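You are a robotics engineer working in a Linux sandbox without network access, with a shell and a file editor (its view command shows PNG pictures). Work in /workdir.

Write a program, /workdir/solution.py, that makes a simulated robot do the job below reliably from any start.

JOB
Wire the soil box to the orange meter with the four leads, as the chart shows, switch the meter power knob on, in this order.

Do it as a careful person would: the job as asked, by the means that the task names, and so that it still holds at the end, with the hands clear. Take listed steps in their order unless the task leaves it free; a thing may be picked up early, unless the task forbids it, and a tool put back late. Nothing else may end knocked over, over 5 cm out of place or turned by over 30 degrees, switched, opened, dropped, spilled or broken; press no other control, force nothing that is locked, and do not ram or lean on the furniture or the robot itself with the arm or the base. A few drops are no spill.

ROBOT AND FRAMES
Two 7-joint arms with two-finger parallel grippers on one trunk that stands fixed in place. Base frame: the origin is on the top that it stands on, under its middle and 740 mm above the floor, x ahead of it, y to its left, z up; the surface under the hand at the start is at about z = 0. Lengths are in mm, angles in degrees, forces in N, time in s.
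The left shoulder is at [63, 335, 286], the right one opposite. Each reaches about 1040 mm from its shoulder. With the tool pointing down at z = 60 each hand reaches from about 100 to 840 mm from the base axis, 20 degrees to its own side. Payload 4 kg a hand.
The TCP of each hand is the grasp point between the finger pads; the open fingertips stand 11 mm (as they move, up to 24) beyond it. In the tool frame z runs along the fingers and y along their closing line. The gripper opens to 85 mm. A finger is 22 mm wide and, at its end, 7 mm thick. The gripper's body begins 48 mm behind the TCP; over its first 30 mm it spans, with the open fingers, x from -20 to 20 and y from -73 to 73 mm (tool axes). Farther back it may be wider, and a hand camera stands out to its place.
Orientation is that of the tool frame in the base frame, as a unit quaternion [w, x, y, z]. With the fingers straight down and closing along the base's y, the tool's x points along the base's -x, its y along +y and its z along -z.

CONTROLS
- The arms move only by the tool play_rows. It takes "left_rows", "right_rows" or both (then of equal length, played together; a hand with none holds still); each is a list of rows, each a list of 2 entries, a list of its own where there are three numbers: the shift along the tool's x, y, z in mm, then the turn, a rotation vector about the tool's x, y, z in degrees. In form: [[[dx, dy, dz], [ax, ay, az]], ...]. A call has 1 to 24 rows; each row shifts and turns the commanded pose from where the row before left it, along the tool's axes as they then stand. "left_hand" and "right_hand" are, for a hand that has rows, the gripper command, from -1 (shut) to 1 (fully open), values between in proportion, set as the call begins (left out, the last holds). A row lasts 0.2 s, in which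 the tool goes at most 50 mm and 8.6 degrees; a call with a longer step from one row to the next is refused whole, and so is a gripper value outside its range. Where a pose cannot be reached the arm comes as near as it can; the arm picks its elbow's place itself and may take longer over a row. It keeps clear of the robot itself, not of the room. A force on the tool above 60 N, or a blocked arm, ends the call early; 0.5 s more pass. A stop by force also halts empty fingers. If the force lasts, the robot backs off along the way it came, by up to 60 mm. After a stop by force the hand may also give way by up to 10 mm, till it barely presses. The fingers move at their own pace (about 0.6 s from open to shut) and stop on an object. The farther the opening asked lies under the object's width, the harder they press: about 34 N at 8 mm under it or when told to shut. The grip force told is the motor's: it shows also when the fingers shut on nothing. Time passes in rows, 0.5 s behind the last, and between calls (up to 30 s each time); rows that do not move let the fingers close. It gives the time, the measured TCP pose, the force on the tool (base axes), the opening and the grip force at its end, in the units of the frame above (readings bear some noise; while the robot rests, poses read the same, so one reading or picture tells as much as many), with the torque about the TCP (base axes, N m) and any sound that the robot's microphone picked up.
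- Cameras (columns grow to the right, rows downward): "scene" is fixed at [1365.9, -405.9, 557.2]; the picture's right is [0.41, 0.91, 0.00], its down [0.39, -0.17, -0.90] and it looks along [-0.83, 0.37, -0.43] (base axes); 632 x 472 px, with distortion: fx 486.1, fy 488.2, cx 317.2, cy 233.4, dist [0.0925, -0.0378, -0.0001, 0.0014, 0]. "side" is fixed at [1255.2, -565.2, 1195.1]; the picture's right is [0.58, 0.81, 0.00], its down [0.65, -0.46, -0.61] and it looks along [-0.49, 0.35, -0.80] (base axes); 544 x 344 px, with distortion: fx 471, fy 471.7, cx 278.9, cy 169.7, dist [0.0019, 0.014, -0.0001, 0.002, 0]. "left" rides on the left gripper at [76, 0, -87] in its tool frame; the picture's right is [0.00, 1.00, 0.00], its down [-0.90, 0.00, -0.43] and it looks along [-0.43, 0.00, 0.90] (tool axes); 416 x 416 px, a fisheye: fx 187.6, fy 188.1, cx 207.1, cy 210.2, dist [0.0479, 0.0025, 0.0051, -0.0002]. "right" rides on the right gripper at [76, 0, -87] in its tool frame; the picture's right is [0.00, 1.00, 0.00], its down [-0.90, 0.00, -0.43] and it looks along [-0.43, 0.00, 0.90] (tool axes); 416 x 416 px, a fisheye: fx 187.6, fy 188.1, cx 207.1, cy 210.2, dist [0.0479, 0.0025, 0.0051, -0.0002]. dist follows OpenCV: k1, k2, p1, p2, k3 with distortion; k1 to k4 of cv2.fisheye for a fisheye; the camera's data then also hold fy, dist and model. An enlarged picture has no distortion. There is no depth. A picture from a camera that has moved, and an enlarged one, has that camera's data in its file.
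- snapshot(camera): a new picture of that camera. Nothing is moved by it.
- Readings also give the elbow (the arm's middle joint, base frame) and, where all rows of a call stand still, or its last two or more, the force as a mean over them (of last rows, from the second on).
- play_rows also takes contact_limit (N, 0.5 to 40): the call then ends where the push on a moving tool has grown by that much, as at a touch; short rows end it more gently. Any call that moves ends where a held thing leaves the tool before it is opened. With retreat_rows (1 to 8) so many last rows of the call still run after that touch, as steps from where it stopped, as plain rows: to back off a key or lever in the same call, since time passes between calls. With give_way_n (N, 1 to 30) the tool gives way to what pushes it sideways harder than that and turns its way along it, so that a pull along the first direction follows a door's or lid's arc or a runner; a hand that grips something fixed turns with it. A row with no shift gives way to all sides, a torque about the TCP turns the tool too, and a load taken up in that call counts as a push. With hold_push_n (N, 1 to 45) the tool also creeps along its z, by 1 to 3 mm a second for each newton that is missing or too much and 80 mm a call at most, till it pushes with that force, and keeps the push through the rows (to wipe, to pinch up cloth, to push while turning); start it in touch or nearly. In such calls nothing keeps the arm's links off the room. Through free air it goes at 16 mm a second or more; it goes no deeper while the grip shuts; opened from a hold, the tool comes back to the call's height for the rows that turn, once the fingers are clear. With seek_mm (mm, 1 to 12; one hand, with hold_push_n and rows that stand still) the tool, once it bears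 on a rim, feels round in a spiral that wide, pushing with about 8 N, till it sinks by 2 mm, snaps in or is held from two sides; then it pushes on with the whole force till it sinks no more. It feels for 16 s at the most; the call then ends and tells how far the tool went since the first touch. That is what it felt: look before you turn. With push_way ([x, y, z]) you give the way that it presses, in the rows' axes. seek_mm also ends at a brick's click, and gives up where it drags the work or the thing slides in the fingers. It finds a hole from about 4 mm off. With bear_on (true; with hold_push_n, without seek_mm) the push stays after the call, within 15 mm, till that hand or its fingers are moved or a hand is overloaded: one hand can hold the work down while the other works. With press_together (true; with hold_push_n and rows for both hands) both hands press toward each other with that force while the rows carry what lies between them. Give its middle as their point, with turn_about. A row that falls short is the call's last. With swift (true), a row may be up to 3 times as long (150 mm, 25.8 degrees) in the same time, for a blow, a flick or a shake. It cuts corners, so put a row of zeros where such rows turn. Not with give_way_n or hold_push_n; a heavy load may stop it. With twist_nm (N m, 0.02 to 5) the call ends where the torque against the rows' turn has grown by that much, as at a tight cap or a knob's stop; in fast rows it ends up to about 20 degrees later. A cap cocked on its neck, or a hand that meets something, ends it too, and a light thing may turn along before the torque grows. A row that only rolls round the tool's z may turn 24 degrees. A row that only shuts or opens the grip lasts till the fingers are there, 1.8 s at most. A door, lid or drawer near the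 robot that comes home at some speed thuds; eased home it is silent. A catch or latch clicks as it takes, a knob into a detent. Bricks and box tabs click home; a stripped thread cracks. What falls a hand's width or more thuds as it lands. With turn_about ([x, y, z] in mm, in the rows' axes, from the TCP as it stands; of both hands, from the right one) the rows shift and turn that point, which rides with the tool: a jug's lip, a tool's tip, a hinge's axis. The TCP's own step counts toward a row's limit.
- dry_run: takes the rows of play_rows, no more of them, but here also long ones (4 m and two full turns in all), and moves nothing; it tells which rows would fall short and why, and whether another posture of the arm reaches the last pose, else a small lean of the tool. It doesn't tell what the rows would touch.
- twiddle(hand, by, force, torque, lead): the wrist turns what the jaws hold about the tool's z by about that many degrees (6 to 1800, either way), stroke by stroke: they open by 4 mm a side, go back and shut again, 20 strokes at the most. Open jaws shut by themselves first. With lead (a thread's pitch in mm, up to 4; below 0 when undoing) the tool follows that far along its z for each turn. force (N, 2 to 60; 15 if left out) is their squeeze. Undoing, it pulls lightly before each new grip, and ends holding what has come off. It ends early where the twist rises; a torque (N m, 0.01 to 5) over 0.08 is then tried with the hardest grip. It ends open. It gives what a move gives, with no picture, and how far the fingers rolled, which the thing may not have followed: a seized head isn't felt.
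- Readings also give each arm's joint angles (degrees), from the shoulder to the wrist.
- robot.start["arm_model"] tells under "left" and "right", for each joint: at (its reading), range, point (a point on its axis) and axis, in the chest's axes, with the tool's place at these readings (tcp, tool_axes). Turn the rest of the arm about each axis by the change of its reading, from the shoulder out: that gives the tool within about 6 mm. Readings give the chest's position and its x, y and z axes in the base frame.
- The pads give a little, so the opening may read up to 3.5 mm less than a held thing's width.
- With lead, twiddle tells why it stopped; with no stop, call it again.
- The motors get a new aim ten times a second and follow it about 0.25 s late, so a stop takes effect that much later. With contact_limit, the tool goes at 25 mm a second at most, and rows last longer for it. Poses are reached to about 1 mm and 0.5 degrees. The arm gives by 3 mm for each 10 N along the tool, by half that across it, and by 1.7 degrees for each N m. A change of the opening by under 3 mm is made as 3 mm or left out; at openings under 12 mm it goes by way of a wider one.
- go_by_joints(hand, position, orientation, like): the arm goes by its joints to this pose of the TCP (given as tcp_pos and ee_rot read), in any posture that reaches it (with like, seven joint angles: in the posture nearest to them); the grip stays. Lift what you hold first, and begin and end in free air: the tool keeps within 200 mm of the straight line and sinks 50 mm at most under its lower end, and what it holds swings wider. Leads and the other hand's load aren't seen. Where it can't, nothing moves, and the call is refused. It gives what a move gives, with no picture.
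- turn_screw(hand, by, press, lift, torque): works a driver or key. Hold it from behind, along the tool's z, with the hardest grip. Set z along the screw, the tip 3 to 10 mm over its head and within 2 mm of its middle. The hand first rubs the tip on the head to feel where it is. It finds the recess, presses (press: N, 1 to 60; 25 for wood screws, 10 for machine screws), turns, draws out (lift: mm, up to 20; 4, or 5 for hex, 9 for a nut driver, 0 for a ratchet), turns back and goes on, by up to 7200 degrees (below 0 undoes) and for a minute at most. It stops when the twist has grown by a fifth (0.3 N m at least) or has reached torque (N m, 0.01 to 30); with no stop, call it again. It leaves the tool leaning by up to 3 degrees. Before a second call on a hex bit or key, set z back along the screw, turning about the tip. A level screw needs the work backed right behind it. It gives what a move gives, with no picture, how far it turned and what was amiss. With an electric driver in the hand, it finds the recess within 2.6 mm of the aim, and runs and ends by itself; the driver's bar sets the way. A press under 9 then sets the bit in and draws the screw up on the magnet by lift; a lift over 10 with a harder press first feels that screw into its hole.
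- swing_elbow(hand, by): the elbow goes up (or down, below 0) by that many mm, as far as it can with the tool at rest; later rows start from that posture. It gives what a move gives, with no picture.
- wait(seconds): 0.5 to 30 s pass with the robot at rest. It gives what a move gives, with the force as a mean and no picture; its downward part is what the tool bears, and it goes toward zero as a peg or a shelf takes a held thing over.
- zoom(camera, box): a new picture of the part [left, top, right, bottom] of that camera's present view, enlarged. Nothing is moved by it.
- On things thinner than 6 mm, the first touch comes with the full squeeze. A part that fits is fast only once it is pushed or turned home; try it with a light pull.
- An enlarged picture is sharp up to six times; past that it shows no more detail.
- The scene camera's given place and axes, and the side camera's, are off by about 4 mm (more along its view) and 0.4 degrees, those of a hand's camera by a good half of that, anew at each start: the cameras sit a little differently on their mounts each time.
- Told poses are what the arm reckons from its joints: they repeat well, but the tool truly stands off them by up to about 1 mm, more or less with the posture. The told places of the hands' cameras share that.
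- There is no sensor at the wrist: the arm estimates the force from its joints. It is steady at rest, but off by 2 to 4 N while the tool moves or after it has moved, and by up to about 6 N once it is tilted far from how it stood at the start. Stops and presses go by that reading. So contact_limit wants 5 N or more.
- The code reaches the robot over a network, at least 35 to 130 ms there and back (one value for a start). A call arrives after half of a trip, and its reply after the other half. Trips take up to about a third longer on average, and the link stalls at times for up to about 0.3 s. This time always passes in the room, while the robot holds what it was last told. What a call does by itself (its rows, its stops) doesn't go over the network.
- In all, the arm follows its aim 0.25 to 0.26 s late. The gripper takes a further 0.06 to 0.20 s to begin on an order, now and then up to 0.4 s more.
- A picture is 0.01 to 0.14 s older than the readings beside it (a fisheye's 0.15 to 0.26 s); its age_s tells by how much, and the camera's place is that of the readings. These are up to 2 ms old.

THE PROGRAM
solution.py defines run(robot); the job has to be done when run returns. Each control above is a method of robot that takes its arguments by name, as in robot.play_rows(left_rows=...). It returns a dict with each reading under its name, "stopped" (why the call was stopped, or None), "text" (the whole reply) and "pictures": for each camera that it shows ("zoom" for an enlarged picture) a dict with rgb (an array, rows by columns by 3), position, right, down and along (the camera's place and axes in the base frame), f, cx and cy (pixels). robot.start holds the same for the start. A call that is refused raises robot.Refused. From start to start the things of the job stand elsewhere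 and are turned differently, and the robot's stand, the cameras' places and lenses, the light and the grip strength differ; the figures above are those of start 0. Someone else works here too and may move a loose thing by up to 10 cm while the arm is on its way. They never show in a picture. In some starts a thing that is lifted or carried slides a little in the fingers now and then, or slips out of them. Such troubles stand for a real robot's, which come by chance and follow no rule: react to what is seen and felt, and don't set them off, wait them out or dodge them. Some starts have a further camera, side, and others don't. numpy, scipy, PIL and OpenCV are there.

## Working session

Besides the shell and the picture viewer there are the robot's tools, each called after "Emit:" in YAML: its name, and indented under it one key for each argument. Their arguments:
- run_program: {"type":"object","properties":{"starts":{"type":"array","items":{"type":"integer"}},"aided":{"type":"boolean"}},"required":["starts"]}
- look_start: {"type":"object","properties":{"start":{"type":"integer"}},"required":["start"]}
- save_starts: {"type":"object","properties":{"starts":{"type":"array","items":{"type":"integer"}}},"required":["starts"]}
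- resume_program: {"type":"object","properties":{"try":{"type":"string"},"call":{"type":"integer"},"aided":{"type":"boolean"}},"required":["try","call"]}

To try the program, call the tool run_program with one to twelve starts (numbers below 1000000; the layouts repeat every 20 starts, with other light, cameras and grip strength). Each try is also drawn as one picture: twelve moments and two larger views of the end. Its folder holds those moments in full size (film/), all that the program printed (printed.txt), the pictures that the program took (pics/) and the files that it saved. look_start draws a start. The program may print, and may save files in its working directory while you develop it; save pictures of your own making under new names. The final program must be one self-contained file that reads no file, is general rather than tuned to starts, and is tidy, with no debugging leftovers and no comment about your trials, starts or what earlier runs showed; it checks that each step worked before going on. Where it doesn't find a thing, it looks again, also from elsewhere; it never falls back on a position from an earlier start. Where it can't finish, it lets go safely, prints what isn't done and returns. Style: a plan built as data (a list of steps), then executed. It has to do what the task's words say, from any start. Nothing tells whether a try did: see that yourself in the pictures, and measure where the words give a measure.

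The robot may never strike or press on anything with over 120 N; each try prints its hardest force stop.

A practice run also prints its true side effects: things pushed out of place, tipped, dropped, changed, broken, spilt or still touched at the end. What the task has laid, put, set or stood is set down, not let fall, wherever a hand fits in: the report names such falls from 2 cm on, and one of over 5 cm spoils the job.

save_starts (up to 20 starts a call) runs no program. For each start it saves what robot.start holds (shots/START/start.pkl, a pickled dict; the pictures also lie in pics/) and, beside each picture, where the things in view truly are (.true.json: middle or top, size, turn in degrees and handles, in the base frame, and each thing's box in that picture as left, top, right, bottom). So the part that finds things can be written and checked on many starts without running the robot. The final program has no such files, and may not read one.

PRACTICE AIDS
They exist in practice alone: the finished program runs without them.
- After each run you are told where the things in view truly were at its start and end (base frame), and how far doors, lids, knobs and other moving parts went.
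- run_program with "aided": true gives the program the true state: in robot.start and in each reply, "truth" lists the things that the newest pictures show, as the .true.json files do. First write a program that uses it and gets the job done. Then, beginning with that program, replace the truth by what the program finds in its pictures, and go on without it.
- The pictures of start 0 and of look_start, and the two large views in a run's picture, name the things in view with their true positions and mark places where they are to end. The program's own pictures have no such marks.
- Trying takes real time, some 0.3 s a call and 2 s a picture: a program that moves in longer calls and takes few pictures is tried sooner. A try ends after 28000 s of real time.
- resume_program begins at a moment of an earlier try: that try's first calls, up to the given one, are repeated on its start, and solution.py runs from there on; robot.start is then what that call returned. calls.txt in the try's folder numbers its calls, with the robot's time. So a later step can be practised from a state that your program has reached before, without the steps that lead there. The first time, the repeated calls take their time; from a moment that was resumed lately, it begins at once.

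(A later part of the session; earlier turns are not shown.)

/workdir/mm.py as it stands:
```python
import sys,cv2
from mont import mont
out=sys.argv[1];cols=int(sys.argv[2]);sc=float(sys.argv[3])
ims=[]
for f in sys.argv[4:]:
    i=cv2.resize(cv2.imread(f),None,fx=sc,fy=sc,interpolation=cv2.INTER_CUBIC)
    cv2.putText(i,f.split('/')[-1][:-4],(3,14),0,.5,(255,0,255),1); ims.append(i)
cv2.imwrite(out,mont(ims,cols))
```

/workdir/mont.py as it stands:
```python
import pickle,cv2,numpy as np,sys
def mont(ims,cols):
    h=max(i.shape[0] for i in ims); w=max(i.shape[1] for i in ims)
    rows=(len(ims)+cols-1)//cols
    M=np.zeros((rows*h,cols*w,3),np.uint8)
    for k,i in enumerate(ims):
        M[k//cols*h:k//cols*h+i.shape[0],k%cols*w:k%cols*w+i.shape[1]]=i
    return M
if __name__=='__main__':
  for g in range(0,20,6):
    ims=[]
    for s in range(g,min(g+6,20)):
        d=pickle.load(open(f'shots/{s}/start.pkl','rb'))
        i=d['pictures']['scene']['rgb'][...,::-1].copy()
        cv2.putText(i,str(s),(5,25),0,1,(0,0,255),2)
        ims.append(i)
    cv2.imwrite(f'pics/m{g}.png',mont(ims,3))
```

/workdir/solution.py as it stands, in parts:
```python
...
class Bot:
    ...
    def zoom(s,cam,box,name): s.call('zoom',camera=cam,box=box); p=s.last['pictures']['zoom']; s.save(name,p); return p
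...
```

Emit:
run_program:
  starts: [1,2,3]

```text
start 1: the program ran to its end; ended at 70 s after 63 calls; force stops 0; side effects: none; picture: runs/005_start1/film.png
truly, at the start (base frame, mm): red lead middle [302.0, -200.0, 6.0]; red plug middle [465.0, -217.0, 10.0], turned -89.0 degrees; red plug middle [464.0, -177.0, 10.0], turned -89.0 degrees; yellow lead middle [805.0, -192.0, 6.0]; yellow plug middle [642.0, -213.0, 10.0], turned 90.0 degrees; yellow plug middle [642.0, -173.0, 10.0], turned 90.0 degrees; green lead middle [303.0, -280.0, 6.0]; green plug middle [466.0, -297.0, 10.0], turned -89.0 degrees; green plug middle [465.0, -257.0, 10.0], turned -89.0 degrees; blue lead middle [804.0, -272.0, 6.0]; blue plug middle [642.0, -293.0, 10.0], turned 90.0 degrees; blue plug middle [642.0, -253.0, 10.0], turned 90.0 degrees; meter power knob middle [470.0, -78.0, 97.0], turned to 0.0 degrees (shut 0.0, open 120.0); wiring chart middle [560.0, 200.0, 133.0], turned 0.0 degrees; resistivity meter middle [410.0, -65.0, 44.0], turned 0.0 degrees; left lead tray middle [332.0, -240.0, 4.0], turned 1.0 degrees
truly, at the end (base frame, mm): red lead middle [302.0, -200.0, 6.0]; red plug middle [465.0, -217.0, 10.0], turned -89.0 degrees; red plug middle [464.0, -177.0, 10.0], turned -89.0 degrees; yellow lead middle [805.0, -192.0, 6.0]; yellow plug middle [642.0, -213.0, 10.0], turned 90.0 degrees; yellow plug middle [642.0, -173.0, 10.0], turned 90.0 degrees; green lead middle [303.0, -280.0, 6.0]; green plug middle [466.0, -297.0, 10.0], turned -89.0 degrees; green plug middle [465.0, -257.0, 10.0], turned -89.0 degrees; blue lead middle [804.0, -272.0, 6.0]; blue plug middle [642.0, -293.0, 10.0], turned 90.0 degrees; blue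 plug middle [642.0, -253.0, 10.0], turned 90.0 degrees; meter power knob middle [470.0, -77.0, 97.0], turned to 0.0 degrees (shut 0.0, open 120.0); soil box middle [710.0, -85.0, 35.0], turned 0.0 degrees; resistivity meter middle [410.0, -64.0, 44.0], turned -1.0 degrees; right lead tray middle [775.0, -232.0, 4.0], turned 0.0 degrees
truly, parts that move: meter power knob turns from 0 (shut) to 120 (open) degrees: 0 at the start, 0 to 0 on the way, 0 at the end
[ -4.1 -13.4   2.6]
play_rows {} -> [] 0.96
   want [ 335.         -188.21165708  118.18221983] got [ 335.8 -181.8  117.9] rot err [-0.05 -0.61 -0.4 ] j [48.6, 20.9, 45.3, 133.6, -49.6, 41.5, -54.1] F [0.3, -1.4, -1.5] None
play_rows {'right_hand': -1} -> [] 2.44
   want [ 804.         -183.21165708  117.39230485] got [ 804.4 -185.   115.5] rot err [-0.55 -0.07  0.17] j [18.1, 64.5, 41.0, 44.8, -55.5, 69.3, -73.2] F [0.4, -0.7, -0.8] None
play_rows {} -> [] 1.05
   want [ 804.         -146.21165708   57.39230485] got [ 804.2 -145.4   58.6] rot err [ 0.48 -0.01 -0.14] j [21.8, 68.0, 39.2, 48.1, -57.0, 61.5, -72.8] F [-1.5, -1.1, -1.2] None
play_rows {} -> [] 0.72
P 810 [804.5, -144.6, 58.5] [-0.8 -4.1 -0.5]
P 810 [804.5, -144.6, 58.6] [-1.1 -5.3 -0.2]
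P 810 [804.5, -144.5, 58.6] [-1.3 -6.6 -0. ]
P 810 [804.5, -144.5, 58.6] [-2.  -7.6  0.3]
P 810 [804.5, -144.5, 58.6] [-2.6 -8.9  0.5]
P 810 [804.6, -144.4, 58.6] [ -3.  -10.1   0.7]
P 810 [804.6, -144.4, 58.7] [ -3.4 -11.4   1. ]
P 810 [804.6, -144.4, 58.7] [ -3.9 -12.6   1.2]
play_rows {} -> [] 1.46
   want [ 804.         -183.21165708  117.39230485] got [ 804.8 -173.4  116.1] rot err [ 0.37 -0.95 -0.41] j [19.0, 64.0, 40.5, 46.2, -56.2, 67.8, -72.3] F [-0.4, -0.5, -0.8] None
play_rows {'right_hand': -1} -> [] 1.0
   want [ 697.97953641 -183.21165708  118.09400449] got [ 697.3 -182.7  118.3] rot err [-0.08  0.04  0.1 ] j [24.5, 56.0, 42.0, 64.3, -52.3, 71.7, -69.3] F [-0.2, -2.6, -1.2] None
play_rows {} -> [] 0.84
   want [ 697.97953641 -146.21165708   58.09400449] got [ 697.7 -146.8   57.7] rot err [-0.16  0.12  0.1 ] j [26.7, 60.8, 39.4, 65.4, -54.6, 65.4, -69.8] F [-0.9, -0.5, -0.6] None
play_rows {} -> [] 1.0
P 700 [697.4, -145.4, 58.3] [ 1.  -0.9 -0.1]
P 700 [697.8, -144.3, 58.3] [ 0.7 -1.5 -0.1]
P 700 [698.0, -144.2, 58.3] [ 0.9 -3.6 -0.1]
P 700 [698.0, -144.2, 58.3] [-0.1 -5.2  0.4]
P 700 [698.0, -144.1, 58.4] [-0.4 -6.7  0.6]
P 700 [698.1, -144.1, 58.4] [-3.  -8.8  1.8]
P 700 [698.1, -144.0, 58.4] [ -3.4 -10.1   2.1]
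P 700 [698.1, -144.0, 58.4] [ -3.7 -11.4   2.3]
play_rows {} -> [] 0.88
   want [ 697.97953641 -183.21165708  118.09400449] got [ 697.2 -175.1  116.4] rot err [-0.05 -0.73 -0.37] j [24.6, 56.1, 41.5, 64.3, -52.8, 71.4, -68.9] F [0.0, -1.7, -2.5] None
play_rows {'right_hand': 1} -> [] 1.33
   want [ 560. -200.  250.] got [ 559.8 -200.7  250.6] rot err [ 0.32 -0.32 -0.16] j [44.4, 37.8, 55.5, 77.4, -31.1, 80.2, -79.6] F [-0.6, 0.0, -1.9] None
snapshot {'camera': 'right'} -> ['right'] 0.54

start 2: the program ran to its end; ended at 75 s after 63 calls; force stops 0; side effects: none; picture: runs/005_start2/film.png
truly, at the start (base frame, mm): red lead middle [311.0, -209.0, 6.0]; red plug middle [474.0, -218.0, 10.0], turned -86.0 degrees; red plug middle [472.0, -179.0, 10.0], turned -86.0 degrees; yellow lead middle [805.0, -215.0, 6.0]; yellow plug middle [642.0, -235.0, 10.0], turned 90.0 degrees; yellow plug middle [642.0, -195.0, 10.0], turned 90.0 degrees; green lead middle [316.0, -289.0, 6.0]; green plug middle [479.0, -298.0, 10.0], turned -86.0 degrees; green plug middle [477.0, -258.0, 10.0], turned -86.0 degrees; blue lead middle [805.0, -295.0, 6.0]; blue plug middle [642.0, -315.0, 10.0], turned 90.0 degrees; blue plug middle [642.0, -275.0, 10.0], turned 90.0 degrees; meter power knob middle [470.0, -78.0, 97.0], turned to 0.0 degrees (shut 0.0, open 120.0); resistivity meter middle [410.0, -65.0, 44.0], turned 0.0 degrees; wiring chart middle [575.0, 198.0, 133.0], turned 1.0 degrees; left lead tray middle [343.0, -248.0, 4.0], turned 4.0 degrees
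truly, at the end (base frame, mm): red lead middle [311.0, -209.0, 6.0]; red plug middle [474.0, -218.0, 10.0], turned -86.0 degrees; red plug middle [472.0, -179.0, 10.0], turned -86.0 degrees; yellow lead middle [805.0, -215.0, 6.0]; yellow plug middle [642.0, -235.0, 10.0], turned 90.0 degrees; yellow plug middle [642.0, -195.0, 10.0], turned 90.0 degrees; green lead middle [316.0, -289.0, 6.0]; green plug middle [479.0, -298.0, 10.0], turned -86.0 degrees; green plug middle [477.0, -258.0, 10.0], turned -86.0 degrees; blue lead middle [805.0, -295.0, 6.0]; blue plug middle [642.0, -315.0, 10.0], turned 90.0 degrees; blue plug middle [642.0, -275.0, 10.0], turned 90.0 degrees; meter power knob middle [470.0, -77.0, 97.0], turned to 0.0 degrees (shut 0.0, open 120.0); soil box middle [710.0, -85.0, 35.0], turned 0.0 degrees; resistivity meter middle [410.0, -63.0, 44.0], turned -1.0 degrees; right lead tray middle [775.0, -255.0, 4.0], turned 0.0 degrees
truly, parts that move: meter power knob turns from 0 (shut) to 120 (open) degrees: 0 at the start, 0 to 0 on the way, 0 at the end
.6, -144.6, 58.1] [ -2.5 -14.2   2.4]
play_rows {} -> [] 1.16
   want [ 335.         -188.21165708  118.18221983] got [ 335.7 -183.2  117.8] rot err [ 0.52 -1.02 -0.4 ] j [48.3, 20.7, 45.4, 134.2, -50.6, 40.9, -52.7] F [2.1, 0.0, 0.4] None
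play_rows {'right_hand': -1} -> [] 3.17
   want [ 804.         -183.21165708  117.39230485] got [ 804.  -184.   113.3] rot err [-0.48  0.33  0.11] j [18.4, 64.3, 40.6, 45.4, -54.9, 68.6, -73.3] F [1.1, 1.2, 1.2] None
play_rows {} -> [] 1.43
   want [ 804.         -146.21165708   57.39230485] got [ 804.2 -146.4   57.3] rot err [ 0.08 -0.08  0.01] j [21.9, 68.6, 40.8, 47.6, -58.7, 62.7, -72.6] F [1.4, -1.3, 0.3] None
play_rows {} -> [] 0.97
P 810 [804.0, -144.8, 57.7] [-0.5 -0.3 -0.3]
P 810 [804.0, -144.4, 57.8] [-0.5 -2.5 -0.1]
P 810 [804.0, -144.3, 57.9] [-0.8 -4.2  0.1]
P 810 [804.0, -144.3, 57.9] [-1.  -5.4  0.2]
P 810 [804.0, -144.3, 57.9] [-3.1 -6.4  0.8]
P 810 [804.0, -144.2, 57.9] [-3.5 -7.7  1. ]
P 810 [804.0, -144.2, 58.0] [-3.7 -8.9  1.1]
P 810 [804.0, -144.1, 58.0] [ -4.  -10.1   1.3]
play_rows {} -> [] 1.49
   want [ 804.         -183.21165708  117.39230485] got [ 803.5 -174.   116.6] rot err [ 0.15 -0.7  -0.25] j [19.2, 63.9, 40.9, 46.3, -56.2, 68.1, -72.5] F [0.7, -0.8, 2.2] None
play_rows {'right_hand': -1} -> [] 1.07
   want [ 697.97953641 -183.21165708  118.09400449] got [ 698.3 -183.5  118.4] rot err [ 0.1  -0.11  0.24] j [24.4, 56.1, 42.4, 64.2, -52.8, 71.9, -69.1] F [1.6, -1.4, 0.6] None
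play_rows {} -> [] 0.94
   want [ 697.97953641 -146.21165708   58.09400449] got [ 698.6 -145.8   57.6] rot err [-0.18  0.29  0.02] j [27.0, 61.1, 40.0, 65.0, -54.8, 65.8, -70.0] F [1.3, -1.6, 0.8] None
play_rows {} -> [] 0.89
P 700 [698.3, -145.0, 57.9] [-0.1 -1.1  0.3]
P 700 [698.2, -143.7, 58.0] [ 0.1 -3.4  0.8]
P 700 [698.2, -143.7, 58.1] [-0.1 -6.1  1. ]
P 700 [698.2, -143.7, 58.1] [-1.8 -7.1  1.6]
P 700 [698.2, -143.6, 58.1] [-2.1 -8.5  1.8]
P 700 [698.2, -143.6, 58.1] [-2.4 -9.9  2. ]
P 700 [698.2, -143.5, 58.2] [ -2.6 -11.2   2.3]
P 700 [698.2, -143.5, 58.2] [ -2.9 -12.6   2.5]
play_rows {} -> [] 1.26
   want [ 697.97953641 -183.21165708  118.09400449] got [ 698.5 -174.7  117.3] rot err [ 0.13 -0.88 -0.22] j [24.5, 56.2, 41.7, 64.2, -53.3, 71.6, -68.8] F [0.6, -0.8, 3.5] None
play_rows {'right_hand': 1} -> [] 1.25
   want [ 560. -200.  250.] got [ 560.  -200.7  249.8] rot err [ 0.32 -0.16 -0.16] j [44.6, 37.9, 55.9, 77.5, -31.3, 80.2, -79.4] F [1.7, -1.1, 0.3] None
snapshot {'camera': 'right'} -> ['right'] 0.88

start 3: the program ran to its end; ended at 70 s after 63 calls; force stops 0; side effects: none; picture: runs/005_start3/film.png
truly, at the start (base frame, mm): red lead middle [306.0, -198.0, 6.0]; red plug middle [469.0, -214.0, 10.0], turned -89.0 degrees; red plug middle [469.0, -175.0, 10.0], turned -89.0 degrees; yellow lead middle [809.0, -196.0, 6.0]; yellow plug middle [647.0, -224.0, 10.0], turned 93.0 degrees; yellow plug middle [645.0, -184.0, 10.0], turned 93.0 degrees; green lead middle [308.0, -278.0, 6.0]; green plug middle [471.0, -294.0, 10.0], turned -89.0 degrees; green plug middle [470.0, -255.0, 10.0], turned -89.0 degrees; blue lead middle [812.0, -276.0, 6.0]; blue plug middle [651.0, -304.0, 10.0], turned 93.0 degrees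; blue plug middle [649.0, -264.0, 10.0], turned 93.0 degrees; meter power knob middle [470.0, -78.0, 97.0], turned to 0.0 degrees (shut 0.0, open 120.0); wiring chart middle [549.0, 208.0, 133.0], turned -1.0 degrees; resistivity meter middle [410.0, -65.0, 44.0], turned 0.0 degrees; left lead tray middle [337.0, -237.0, 4.0], turned 1.0 degrees
truly, at the end (base frame, mm): red lead middle [306.0, -198.0, 6.0]; red plug middle [469.0, -214.0, 10.0], turned -89.0 degrees; red plug middle [469.0, -175.0, 10.0], turned -89.0 degrees; yellow lead middle [809.0, -196.0, 6.0]; yellow plug middle [647.0, -224.0, 10.0], turned 93.0 degrees; yellow plug middle [645.0, -184.0, 10.0], turned 93.0 degrees; green lead middle [308.0, -278.0, 6.0]; green plug middle [471.0, -294.0, 10.0], turned -89.0 degrees; green plug middle [470.0, -255.0, 10.0], turned -89.0 degrees; blue lead middle [812.0, -276.0, 6.0]; blue plug middle [651.0, -304.0, 10.0], turned 93.0 degrees; blue plug middle [649.0, -264.0, 10.0], turned 93.0 degrees; meter power knob middle [470.0, -77.0, 97.0], turned to 0.0 degrees (shut 0.0, open 120.0); wiring chart middle [549.0, 208.0, 133.0], turned -1.0 degrees; soil box middle [710.0, -85.0, 35.0], turned 0.0 degrees; resistivity meter middle [410.0, -64.0, 44.0], turned -1.0 degrees
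truly, parts that move: meter power knob turns from 0 (shut) to 120 (open) degrees: 0 at the start, 0 to 0 on the way, 0 at the end
[335.9, -144.6, 58.4] [ -1.7 -13.5   3.2]
play_rows {} -> [] 1.28
   want [ 335.         -188.21165708  118.18221983] got [ 335.2 -183.1  117.5] rot err [ 0.03 -0.69 -0.41] j [48.5, 20.9, 45.5, 134.0, -50.1, 41.2, -53.3] F [1.1, -2.8, -0.3] None
play_rows {'right_hand': -1} -> [] 2.85
   want [ 804.         -183.21165708  117.39230485] got [ 804.2 -183.3  116.6] rot err [-0.48  0.17  0.13] j [18.3, 64.4, 41.0, 44.8, -55.2, 69.3, -73.6] F [2.2, -2.0, 0.0] None
play_rows {} -> [] 1.13
   want [ 804.         -146.21165708   57.39230485] got [ 804.4 -147.    58.2] rot err [0.58 0.09 0.  ] j [22.2, 68.2, 40.7, 48.5, -58.5, 61.7, -72.3] F [1.3, -1.5, 0.1] None
play_rows {} -> [] 0.84
P 810 [804.2, -145.1, 58.4] [ 0.5  0.  -0. ]
P 810 [804.5, -144.4, 58.7] [ 1.2 -1.4  0.4]
P 810 [804.5, -144.3, 58.8] [-0.1 -4.   0.9]
P 810 [804.4, -144.3, 58.8] [ 1.2 -4.4  0.6]
P 810 [804.4, -144.3, 58.8] [ 0.5 -5.7  0.9]
P 810 [804.5, -144.3, 58.8] [ 0.1 -7.   1.1]
P 810 [804.5, -144.3, 58.8] [-0.7 -8.3  1.5]
P 810 [804.5, -144.2, 58.8] [-1.6 -9.6  1.9]
play_rows {} -> [] 1.36
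   want [ 804.         -183.21165708  117.39230485] got [ 803.7 -174.   116.3] rot err [ 0.05 -0.62 -0.33] j [19.1, 64.0, 40.7, 45.9, -55.8, 68.2, -72.9] F [2.0, -2.0, 0.8] None
play_rows {'right_hand': -1} -> [] 1.14
   want [ 697.97953641 -183.21165708  118.09400449] got [ 697.9 -183.1  118.5] rot err [0.26 0.05 0.21] j [24.7, 56.1, 42.7, 64.5, -52.9, 71.7, -69.0] F [1.8, -2.6, -1.4] None
play_rows {} -> [] 0.86
   want [ 697.97953641 -146.21165708   58.09400449] got [ 697.3 -146.3   57.1] rot err [-0.23 -0.06 -0.37] j [26.9, 60.9, 39.9, 65.4, -55.2, 65.7, -69.1] F [1.3, -1.7, 2.1] None
play_rows {} -> [] 0.82
P 700 [698.4, -145.3, 57.8] [ 0.6 -0.9 -1.6]
P 700 [698.3, -144.4, 57.9] [ 1.  -1.9 -0.5]
P 700 [698.3, -144.3, 58.0] [ 1.6 -4.2 -0.7]
P 700 [698.3, -144.3, 58.0] [ 0.9 -5.7 -0.3]
P 700 [698.3, -144.2, 58.0] [ 0.2 -7.2  0. ]
P 700 [698.3, -144.2, 58.1] [-0.5 -8.7  0.4]
P 700 [698.3, -144.1, 58.1] [ -1.2 -10.2   0.8]
P 700 [698.3, -144.1, 58.1] [  0.  -10.7   0.5]
play_rows {} -> [] 0.98
   want [ 697.97953641 -183.21165708  118.09400449] got [ 697.5 -174.4  117.3] rot err [-0.15 -0.64 -0.44] j [24.9, 56.3, 42.1, 64.1, -53.2, 72.0, -68.8] F [2.6, -3.4, -0.5] None
play_rows {'right_hand': 1} -> [] 1.13
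   want [ 560. -200.  250.] got [ 559.6 -200.4  250.4] rot err [ 0.24 -0.08  0.32] j [44.8, 37.9, 56.1, 77.5, -31.3, 80.3, -79.9] F [0.0, -1.9, 0.5] None
snapshot {'camera': 'right'} -> ['right'] 1.12
```

```bash
cd /workdir; cat > lib1.py <<'E'
import numpy as np, cv2, time, pickle
from scipy.spatial.transform import Rotation as Rot
np.set_printoptions(precision=1,suppress=True,linewidth=200)
Z=[[0,0,0],[0,0,0]]
def quat2R(q): return Rot.from_quat([q[1],q[2],q[3],q[0]]).as_matrix()
def R2quat(R):
    q=Rot.from_matrix(R).as_quat(); return [float(q[3]),float(q[0]),float(q[1]),float(q[2])]
def toolR(yaw,pitch=0,roll=0):
    return Rot.from_euler('ZXY',[yaw,roll,-pitch],degrees=True).as_matrix()@np.diag([-1.,1,-1])
def grip(w): return max(-1,min(1,2*w/85-1))
def dirv(y): return np.array([np.cos(np.radians(y)),np.sin(np.radians(y)),0])
class Arm:
    def __init__(s,robot,h): s.r=robot; s.h=h; s.last=robot.start; s.sync()
    def pose(s): return np.array(s.last[s.h+'_tcp_pos'],float),quat2R(s.last[s.h+'_ee_rot'])
    def sync(s): s.p,s.R=s.pose()
    def rows(s,rows,w=None,**k):
        if w is not None: k[s.h+'_hand']=grip(w)
        s.last=s.r.play_rows(**{s.h+'_rows':rows},**k)
        for d,a in rows: s.p=s.p+s.R@d; s.R=s.R@Rot.from_rotvec(a,degrees=True).as_matrix()
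        heard=[l for l in s.last['text'].split('\n') if l.startswith('heard') or 'short' in l or 'went since' in l]
        if s.last['stopped'] or heard: print('   !',s.last['stopped'],heard)
        if s.last['stopped'] or 'hold_push_n' in k: s.sync()
        return s.last
    def move(s,p,R=None,step=30,still=0,**k):
        R=s.R if R is None else R; p=np.array(p,float); p0,R0=s.p,s.R
        rv=Rot.from_matrix(R0.T@R).as_rotvec()
        n=int(max(1,np.ceil(np.linalg.norm(p-p0)/step),np.ceil(np.degrees(np.linalg.norm(rv))/8)))
        rows=[];Rc=R0
        for i in range(n):
            rows.append([(Rc.T@(p-p0)/n).tolist(),np.degrees(rv/n).tolist()]); Rc=Rc@Rot.from_rotvec(rv/n).as_matrix()
        rows+=[Z]*still
        for i in range(0,len(rows),24):
            s.rows(rows[i:i+24],**k)
            if s.last['stopped']: break
        q,Q=s.pose()
        if np.linalg.norm(q-p)>2 and not s.last['stopped']: print('   off',q-p,s.last[s.h+'_joint angles'])
        return s.last
    def joints(s,p,R,like):
        s.last=s.r.go_by_joints(hand=s.h,position=list(map(float,p)),orientation=R2quat(R),like=like); s.p,s.R=np.array(p,float),R
    def shot(s,name,box=None,cam=None):
        cam=cam or s.h
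        r=s.r.zoom(camera=cam,box=box) if box else s.r.snapshot(camera=cam)
        pic=r['pictures']['zoom' if box else cam]; s.truth=r.get('truth')
        pickle.dump((pic,{**{k:v for k,v in s.last.items() if k!='pictures'},'truth':s.truth}),open(name+'.pkl','wb')); cv2.imwrite(name+'.png',pic['rgb'][...,::-1])
        return pic
E
cat lib1.py > solution.py; cat >> solution.py <<'E'
def run(robot):
    b=Arm(robot,'right')
    b.joints([470,-240,200],toolR(60),[50,28,57,110,-42,50,-90])
    M=dict(red=-75,blue=-25,yellow=25,green=75); B=dict(red=-105,yellow=-35,green=35,blue=105)
    inst={'resistivity meter':([410,-65,44],0),'soil box':([710,-86,35],0)}
    def note():
        for t in b.truth:
            if t['name'] in inst: inst[t['name']]=(t['centre'],t['yaw'])
    plan=[('red','m'),('green','m'),('yellow','b'),('blue','b'),('red','b'),('yellow','m'),('green','b'),('blue','m')]
    for k,(col,w) in enumerate(plan):
        b.move([560,-240,230],toolR(90),w=85,still=1)
        b.shot(f'{k}a_top'); note(); T=list(b.truth)
        b.shot(f'{k}a_scene',cam='scene'); note(); T+=b.truth
        P=[t for t in T if t['name']==col+' plug' and t['centre'][2]<30]
        t=max(P,key=lambda t:t['centre'][1]); print(k,col,w,t['centre'],t['yaw'],t['tilt'],inst,b.last['clock'])
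        yaw=(t['yaw']+90+90)%360-90; c=np.array(t['centre'],float); c[2]-=.5
        R=toolR(yaw,8); g=c-3*dirv(yaw)
        b.move(g+[0,0,90],R,w=28,still=1); b.shot(f'{k}b_hover',[130,130,290,290])
        b.move(g-R[:,2]*35,R)
        b.move(g-R[:,2]*20.5,R,step=5)
        b.rows([Z],w=0); p,R=b.pose(); off=R.T@(c-p); print('  width',b.last['right_width'],off,b.last['right_ft_force'])
        b.shot(f'{k}c_grip',[160,200,256,296])
        b.move(b.p+[0,0,50],step=20)
        cc,iy=inst['resistivity meter' if w=='m' else 'soil box']
        n=dirv(iy+90); S=np.array([cc[0],cc[1],40.])+dirv(iy)*(M if w=='m' else B)[col]-n*(65 if w=='m' else 42)
        R=toolR(90+iy,8,np.clip((S[0]-660)/10,0,16)*-1)
        b.move(S-n*(26+60)+[0,0,25]-R@off,R,step=25)
        b.move(S-n*(26+8)-R@off,R,step=15,still=1)
        b.shot(f'{k}d_front',[160,200,256,296])
        b.shot(f'{k}d_scene',cam='scene')
        print('  ',S,[(t['centre'],t['yaw'],t['tilt']) for t in b.truth if t['name']==col+' plug'],b.last['right_joint angles'])
        b.move(S-n*(26-9)-R@off,step=3,contact_limit=6)
        b.shot(f'{k}e_touch',[160,200,256,296]); print('   touch',b.pose()[0]+R@off-S)
        way=(R.T@n).tolist()
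        for F in (8,12,16,20,25,30):
            b.rows([Z]*3,hold_push_n=F,push_way=way,**({'seek_mm':4} if F==8 else {})); print('   F',F,b.pose()[0]+R@off-S,b.last['right_mean force'])
            if 'snap' in b.last['text']: break
        b.shot(f'{k}f_home',[160,200,256,296])
        b.rows([Z],w=24)
        b.move(b.p+[0,0,70],R)
    b.move([560,-240,230],toolR(90),w=85,still=1)
    b.shot('end')
E
```

```text
(no output)
```

Emit:
run_program:
  starts: [1]
  aided: true

```text
start 1: the program ran to its end; ended at 329 s after 203 calls; force stops 0; side effects: none; picture: runs/006_start1/film.png
truly, at the start (base frame, mm): red lead middle [302.0, -200.0, 6.0]; red plug middle [465.0, -217.0, 10.0], turned -89.0 degrees; red plug middle [464.0, -177.0, 10.0], turned -89.0 degrees; yellow lead middle [805.0, -192.0, 6.0]; yellow plug middle [642.0, -213.0, 10.0], turned 90.0 degrees; yellow plug middle [642.0, -173.0, 10.0], turned 90.0 degrees; green lead middle [303.0, -280.0, 6.0]; green plug middle [466.0, -297.0, 10.0], turned -89.0 degrees; green plug middle [465.0, -257.0, 10.0], turned -89.0 degrees; blue lead middle [804.0, -272.0, 6.0]; blue plug middle [642.0, -293.0, 10.0], turned 90.0 degrees; blue plug middle [642.0, -253.0, 10.0], turned 90.0 degrees; meter power knob middle [470.0, -78.0, 97.0], turned to 0.0 degrees (shut 0.0, open 120.0); wiring chart middle [560.0, 200.0, 133.0], turned 0.0 degrees; resistivity meter middle [410.0, -65.0, 44.0], turned 0.0 degrees; left lead tray middle [332.0, -240.0, 4.0], turned 1.0 degrees
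truly, at the end (base frame, mm): red lead middle [445.0, -212.0, 7.0]; red plug middle [503.0, -225.0, 10.0], turned -26.0 degrees; red plug middle [624.0, -98.0, 6.0], turned -39.0 degrees; yellow lead middle [601.0, -207.0, 15.0]; yellow plug middle [541.0, -293.0, 6.0], turned 63.0 degrees; yellow plug middle [438.0, -68.0, 40.0], turned 1.0 degrees; green lead middle [569.0, -140.0, 13.0]; green plug middle [503.0, -308.0, 10.0], turned -133.0 degrees; green plug middle [746.0, -57.0, 39.0], turned 2.0 degrees; blue lead middle [602.0, -184.0, 11.0]; blue plug middle [632.0, -303.0, 10.0], turned 93.0 degrees; blue plug middle [383.0, -92.0, 7.0], turned 35.0 degrees; meter power knob middle [473.0, 1.0, 97.0], turned to 0.0 degrees (shut 0.0, open 120.0); right lead tray middle [783.0, -229.0, 4.0], turned -1.0 degrees; left lead tray middle [332.0, -242.0, 4.0], turned 1.0 degrees; soil box middle [709.0, 3.0, 35.0], turned 2.0 degrees
truly, parts that move: meter power knob turns from 0 (shut) to 120 (open) degrees: 0 at the start, 0 to 0 on the way, 0 at the end
.1, -2.8, 6.2]
   off [-1.7  8.8 -0.2] [57.1, 39.3, 44.6, 112.4, -46.8, 37.7, -146.5]
   off [-1.5 10.1 -0.9] [17.9, 61.5, 21.3, 49.1, -31.1, 64.4, -76.2]
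   off [-1.7 10.8  0.2] [22.3, 63.4, 21.1, 49.4, -31.3, 61.5, -79.8]
   [754.8 -71.3  40. ] [([502.0, -309.0, 10.0], -124.0, 89), ([749.0, -96.0, 39.0], 10.0, 91)] [22.3, 63.4, 21.1, 49.4, -31.3, 61.5, -79.8]
   off [-1.7  9.7  0.9] [23.8, 63.6, 21.3, 48.8, -31.1, 61.6, -81.5]
   touch [ 1.2 -7.   0.9]
   ! stopped in row 3 (right hand): it sank and bears again, or is held from two sides; the commanded pose is now the measured one ['the right tool went since the first touch: [0.2, 3.9, 1.4]']
   F 8 [ 2.2 -2.2  2.5] [0.91, -8.44, -0.1]
   F 12 [ 2.4 -1.9  2.1] [-1.35, -6.8, 2.24]
   F 16 [ 2.3 -1.2  1.8] [-0.67, -12.66, 3.29]
   F 20 [ 2.3 -0.5  1.5] [-1.74, -17.21, 4.37]
   F 25 [2.2 6.7 0.8] [0.8, -18.22, 1.78]
   F 30 [ 0.8 20.5  2.6] [2.28, -18.64, 1.39]
   off [-4.2 12.9 -1.5] [25.7, 62.1, 22.0, 38.4, -29.0, 72.8, -88.1]
   off [ 0.   6.9 -3.2] [27.9, 32.5, 29.8, 80.5, -17.4, 71.7, -85.3]
7 blue m [641.0, -269.0, 10.0] 74.0 90 {'resistivity meter': ([413.0, -7.0, 44.0], 3.0), 'soil box': ([713.0, -36.0, 35.0], 10.0)} 283.4
   off [-0.1 11.3 -5.2] [8.3, 54.8, 8.1, 59.4, -10.7, 74.6, -14.0]
   off [-0.9 11.8 -4.5] [8.1, 59.3, 7.7, 60.5, -11.1, 69.1, -13.5]
   off [ 0.1 12.2 -1.4] [8.2, 59.9, 7.7, 61.3, -11.1, 67.6, -13.5]
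  width 12.2 [-0.9 12.2 20. ] [1.6, -2.6, 5.5]
   off [ 0.1 12.1 -4.9] [8.9, 56.6, 9.3, 59.5, -11.7, 72.9, -13.5]
   off [-2.2  6.1 -0.5] [34.6, 29.7, 20.7, 118.8, -33.6, 36.4, -74.4]
   off [-3.8  6.5  0.3] [40.1, 34.2, 18.5, 116.7, -36.5, 33.2, -79.2]
   [391.4 -73.2  40. ] [([632.0, -303.0, 10.0], 93.0, 90), ([402.0, -103.0, 41.0], 4.0, 91)] [40.1, 34.2, 18.5, 116.7, -36.5, 33.2, -79.2]
   ! stopped in row 4 (right hand): the force on the tool changed by as much as was asked; the commanded pose now lies on the row's line, as far along as the tool got []
   touch [ -1.9 -23.7  -0.1]
   ! None ['the right tool went since the first touch: [-6.2, 1.4, -2.7]']
   F 8 [ -8.1 -22.   -2.5] [0.03, -8.57, -0.51]
   F 12 [ -7.8 -22.   -2.3] [-2.04, -11.53, -1.53]
   F 16 [ -7.9 -21.9  -2.2] [-2.52, -15.56, -0.65]
   F 20 [ -7.4 -19.3  -1.7] [-2.16, -15.34, -0.23]
   F 25 [ -8.1 -11.3  -1.8] [-1.12, -15.76, -2.04]
   F 30 [-9.6  1.9 -3.2] [-0.43, -15.73, -4.84]
   off [0.4 5.1 3.5] [51.0, 26.8, 25.6, 112.0, -28.7, 43.0, -93.7]
   off [1.3 4.3 1.3] [29.8, 32.4, 33.3, 80.8, -19.2, 71.8, -84.3]
```

```bash
cd /workdir; R=runs/006_start1; sed 's/stopped in row [0-9]* (right hand)://; s/the commanded pose now lies on the row.s line, as far along as the tool got/LINE/; s/the commanded pose is now the measured one/MEAS/' $R/printed.txt | head -75 | cut -c1-200;  python3 mm.py pics/a.png 3 1.3 $R/?a_top.png $R/end.png
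```

```text
0 red m [464.0, -177.0, 10.0] -89.0 90 {'resistivity meter': ([410.0, -65.0, 44.0], 0.0), 'soil box': ([710.0, -85.0, 35.0], 0.0)} 14.9
   off [ 2.  -3.2  4.7] [60.0, 46.3, 57.4, 119.5, -64.0, 41.2, -140.9]
   off [ 1.4 -4.9 10.4] [56.8, 46.3, 54.6, 120.3, -67.7, 40.2, -136.0]
  width 0.0 [ 0.1  0.1 30.8] [-5.4, -3.1, 22.4]
   !  the held thing left the tool; MEAS []
   [ 335. -130.   40.] [([465.0, -218.0, 10.0], -89.0, 90), ([464.0, -177.0, 10.0], -89.0, 90)] [49.4, 27.6, 34.7, 133.3, -50.2, 30.4, -62.8]
   touch [ -0.2 -17.4   0.1]
   !  it sank and bears again, or is held from two sides; MEAS ['the right tool went since the first touch: [-4.0, 6.2, 2.8]']
   F 8 [-4.  -3.7  2.9] [-0.68, -8.27, 1.01]
   F 12 [-4.2 -3.5  3.1] [0.5, -9.11, 0.68]
   F 16 [-5.4 -2.   3.1] [-1.36, -14.36, 3.28]
   F 20 [-6.  -0.2  3.3] [-2.84, -16.25, 5.34]
   F 25 [-6.6  4.5  2.9] [-4.44, -18.96, 7.59]
   F 30 [-7.4 14.8  2.6] [-5.77, -18.5, 6.93]
   off [2.7 7.8 0.1] [67.9, 19.3, 45.1, 125.2, -33.3, 41.6, -89.0]
   off [ 2.8  7.9 -0.2] [38.0, 36.1, 48.2, 80.8, -27.8, 74.9, -77.9]
1 green m [465.0, -258.0, 10.0] -89.0 90 {'resistivity meter': ([410.0, -46.0, 44.0], -9.0), 'soil box': ([710.0, -85.0, 35.0], 0.0)} 50.2
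   off [ 3.5  9.1 -1.5] [55.1, 40.0, 64.3, 120.2, -56.2, 45.2, -135.6]
   off [ 4.2  9.2 -1.7] [50.1, 45.4, 56.3, 123.3, -68.6, 39.3, -125.4]
   off [ 4.2  9.9 -0.7] [48.7, 47.1, 54.2, 123.2, -71.6, 38.3, -123.2]
  width 12.2 [ 1.6 -9.7 19.9] [-0.6, -1.2, 1.8]
   off [ 3.7  9.4 -0.9] [53.5, 41.6, 61.5, 121.6, -60.1, 42.9, -132.4]
   off [ 4.   8.9 -0.3] [40.7, 35.3, 40.8, 115.4, -47.2, 44.3, -67.7]
   off [2.5 6.7 0.7] [44.8, 39.7, 38.2, 112.4, -50.2, 42.5, -72.8]
   [ 473.9 -121.9   40. ] [([480.0, -289.0, 10.0], -75.0, 90), ([462.0, -147.0, 41.0], -9.0, 91)] [44.8, 39.7, 38.2, 112.4, -50.2, 42.5, -72.8]
   !  the force on the tool changed by as much as was asked; LINE []
   touch [ -2.9 -26.8   0.7]
   ! None ['the right tool went since the first touch: [-3.9, 8.7, -2.8]']
   F 8 [ -6.6 -18.1  -2.1] [-1.65, -8.83, -0.29]
   F 12 [ -6.5 -18.1  -2.1] [-2.16, -11.32, -2.12]
   F 16 [ -5.8 -16.3  -2. ] [-1.88, -13.49, -1.48]
   F 20 [ -4.5 -12.7  -1.5] [-0.86, -14.41, -1.36]
   F 25 [-2.3 -2.4 -2. ] [0.08, -13.78, -3.24]
   F 30 [ 0.1 12.1 -2.7] [2.61, -13.69, -3.98]
   off [-2.1  4.8  2.1] [53.3, 34.4, 43.3, 105.2, -40.1, 52.2, -88.5]
   off [-0.4  4.4 -0.3] [36.7, 35.6, 46.4, 80.7, -26.6, 75.2, -78.3]
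2 yellow b [642.0, -173.0, 10.0] 90.0 90 {'resistivity meter': ([413.0, -22.0, 44.0], 1.0), 'soil box': ([710.0, -85.0, 35.0], 0.0)} 91.1
   off [-1.4  7.  -0.2] [21.8, 57.7, 19.6, 53.5, -18.9, 79.4, -4.4]
   off [-0.5  8.5  6.8] [21.9, 61.5, 20.3, 54.9, -21.4, 74.3, -2.6]
   off [ 2.5  8.3 19.7] [21.3, 60.5, 19.5, 57.4, -22.1, 71.5, -1.0]
  width 0.0 [-5.6 20.8 39.8] [-3.3, 8.2, 24.3]
   off [-1.6  7.  -0.4] [22.2, 59.4, 20.6, 53.9, -20.0, 77.6, -3.7]
   off [-1.   7.3 -0.3] [20.4, 57.0, 35.2, 59.7, -39.9, 72.3, -75.5]
   off [-1.4  7.6 -0.8] [24.5, 59.6, 34.3, 58.6, -40.5, 69.9, -79.9]
   [ 675. -127.   40.] [([641.0, -213.0, 10.0], 90.0, 90), ([641.0, -173.0, 10.0], 90.0, 90)] [24.5, 59.6, 34.3, 58.6, -40.5, 69.9, -79.9]
   off [-2.1  7.9  0.2] [25.8, 59.9, 34.2, 57.7, -40.5, 70.1, -81.7]
   touch [-2.1 -9.1  0.2]
   ! None ['the right tool went since the first touch: [0.5, 0.5, 3.0]']
   F 8 [-1.2 -3.8  3.3] [-3.7, -9.34, -1.75]
   F 12 [-0.7 -3.7  3.6] [-4.61, -10.98, -1.33]
   F 16 [-0.5 -3.7  3.8] [-5.55, -14.3, 0.04]
   F 20 [ 0.7 -0.8  4.7] [-5.5, -16.14, 0.1]
   F 25 [1.8 7.9 5.5] [-2.74, -17.35, -0.94]
   F 30 [ 2.2 17.8  6.2] [-2.28, -18.39, 0.45]
   off [-2.1 14.   1.7] [27.5, 56.7, 34.4, 48.6, -37.7, 79.3, -89.6]
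   off [-0.6 10.6 -2.2] [35.4, 34.2, 42.6, 81.8, -25.0, 72.8, -79.8]
3 blue b [641.0, -253.0, 10.0] 90.0 90 {'resistivity meter': ([413.0, -22.0, 44.0], 1.0), 'soil box': ([712.0, -64.0, 35.0], -1.0)} 133.1
   off [ 0.5 14.1 -2. ] [14.1, 55.0, 15.5, 59.2, -15.0, 75.2, 1.6]
   off [ 1.6 15.5 -2.1] [14.6, 59.9, 16.5, 59.7, -17.1, 70.3, 2.8]
   off [ 3.6 14.2  9.2] [14.9, 59.6, 16.6, 61.0, -16.9, 68.6, 2.7]
  width 0.0 [-5.8 18.  24.7] [-1.3, 0.9, 6.0]
   off [ 0.7 14.4 -1.4] [14.7, 56.7, 16.6, 59.3, -16.1, 73.6, 2.1]
   off [ 0.4 17.4 -0.1] [16.0, 66.3, 28.8, 39.5, -37.8, 63.0, -83.2]
   off [-1.2 18.1  1.8] [19.7, 69.7, 29.1, 36.1, -37.3, 62.3, -88.5]
   [ 816.3 -107.8   40. ] [([641.0, -294.0, 10.0], 90.0, 90), ([641.0, -250.0, 10.0], 90.0, 90)] [19.7, 69.7, 29.1, 36.1, -37.3, 62.3, -88.5]
   off [-0.9 10.8  1.8] [20.4, 70.4, 29.7, 34.2, -36.7, 63.3, -90.7]
   touch [-1.2 -6.1  1.8]
   ! None ['the right tool went since the first touch: [0.5, 4.3, 3.1]']
   F 8 [-0.8 -2.   5.1] [-2.73, -8.64, -0.51]
   F 12 [-0.8 -1.9  5.1] [-4.23, -10.66, -0.36]
   F 16 [1.8 4.2 7.8] [-1.61, -10.84, -1.79]
   F 20 [ 2.5 11.   9.7] [-1.43, -11.85, -0.18]
   F 25 [ 4.2 23.4 10.4] [-0.96, -14.75, 1.52]
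   F 30 [ 4.2 36.5 11.4] [0.48, -15.08, 1.74]
   off [-3.6 12.4 -3.6] [17.7, 76.7, 30.1, 1.8, -34.3, 84.5, -106.4]
```

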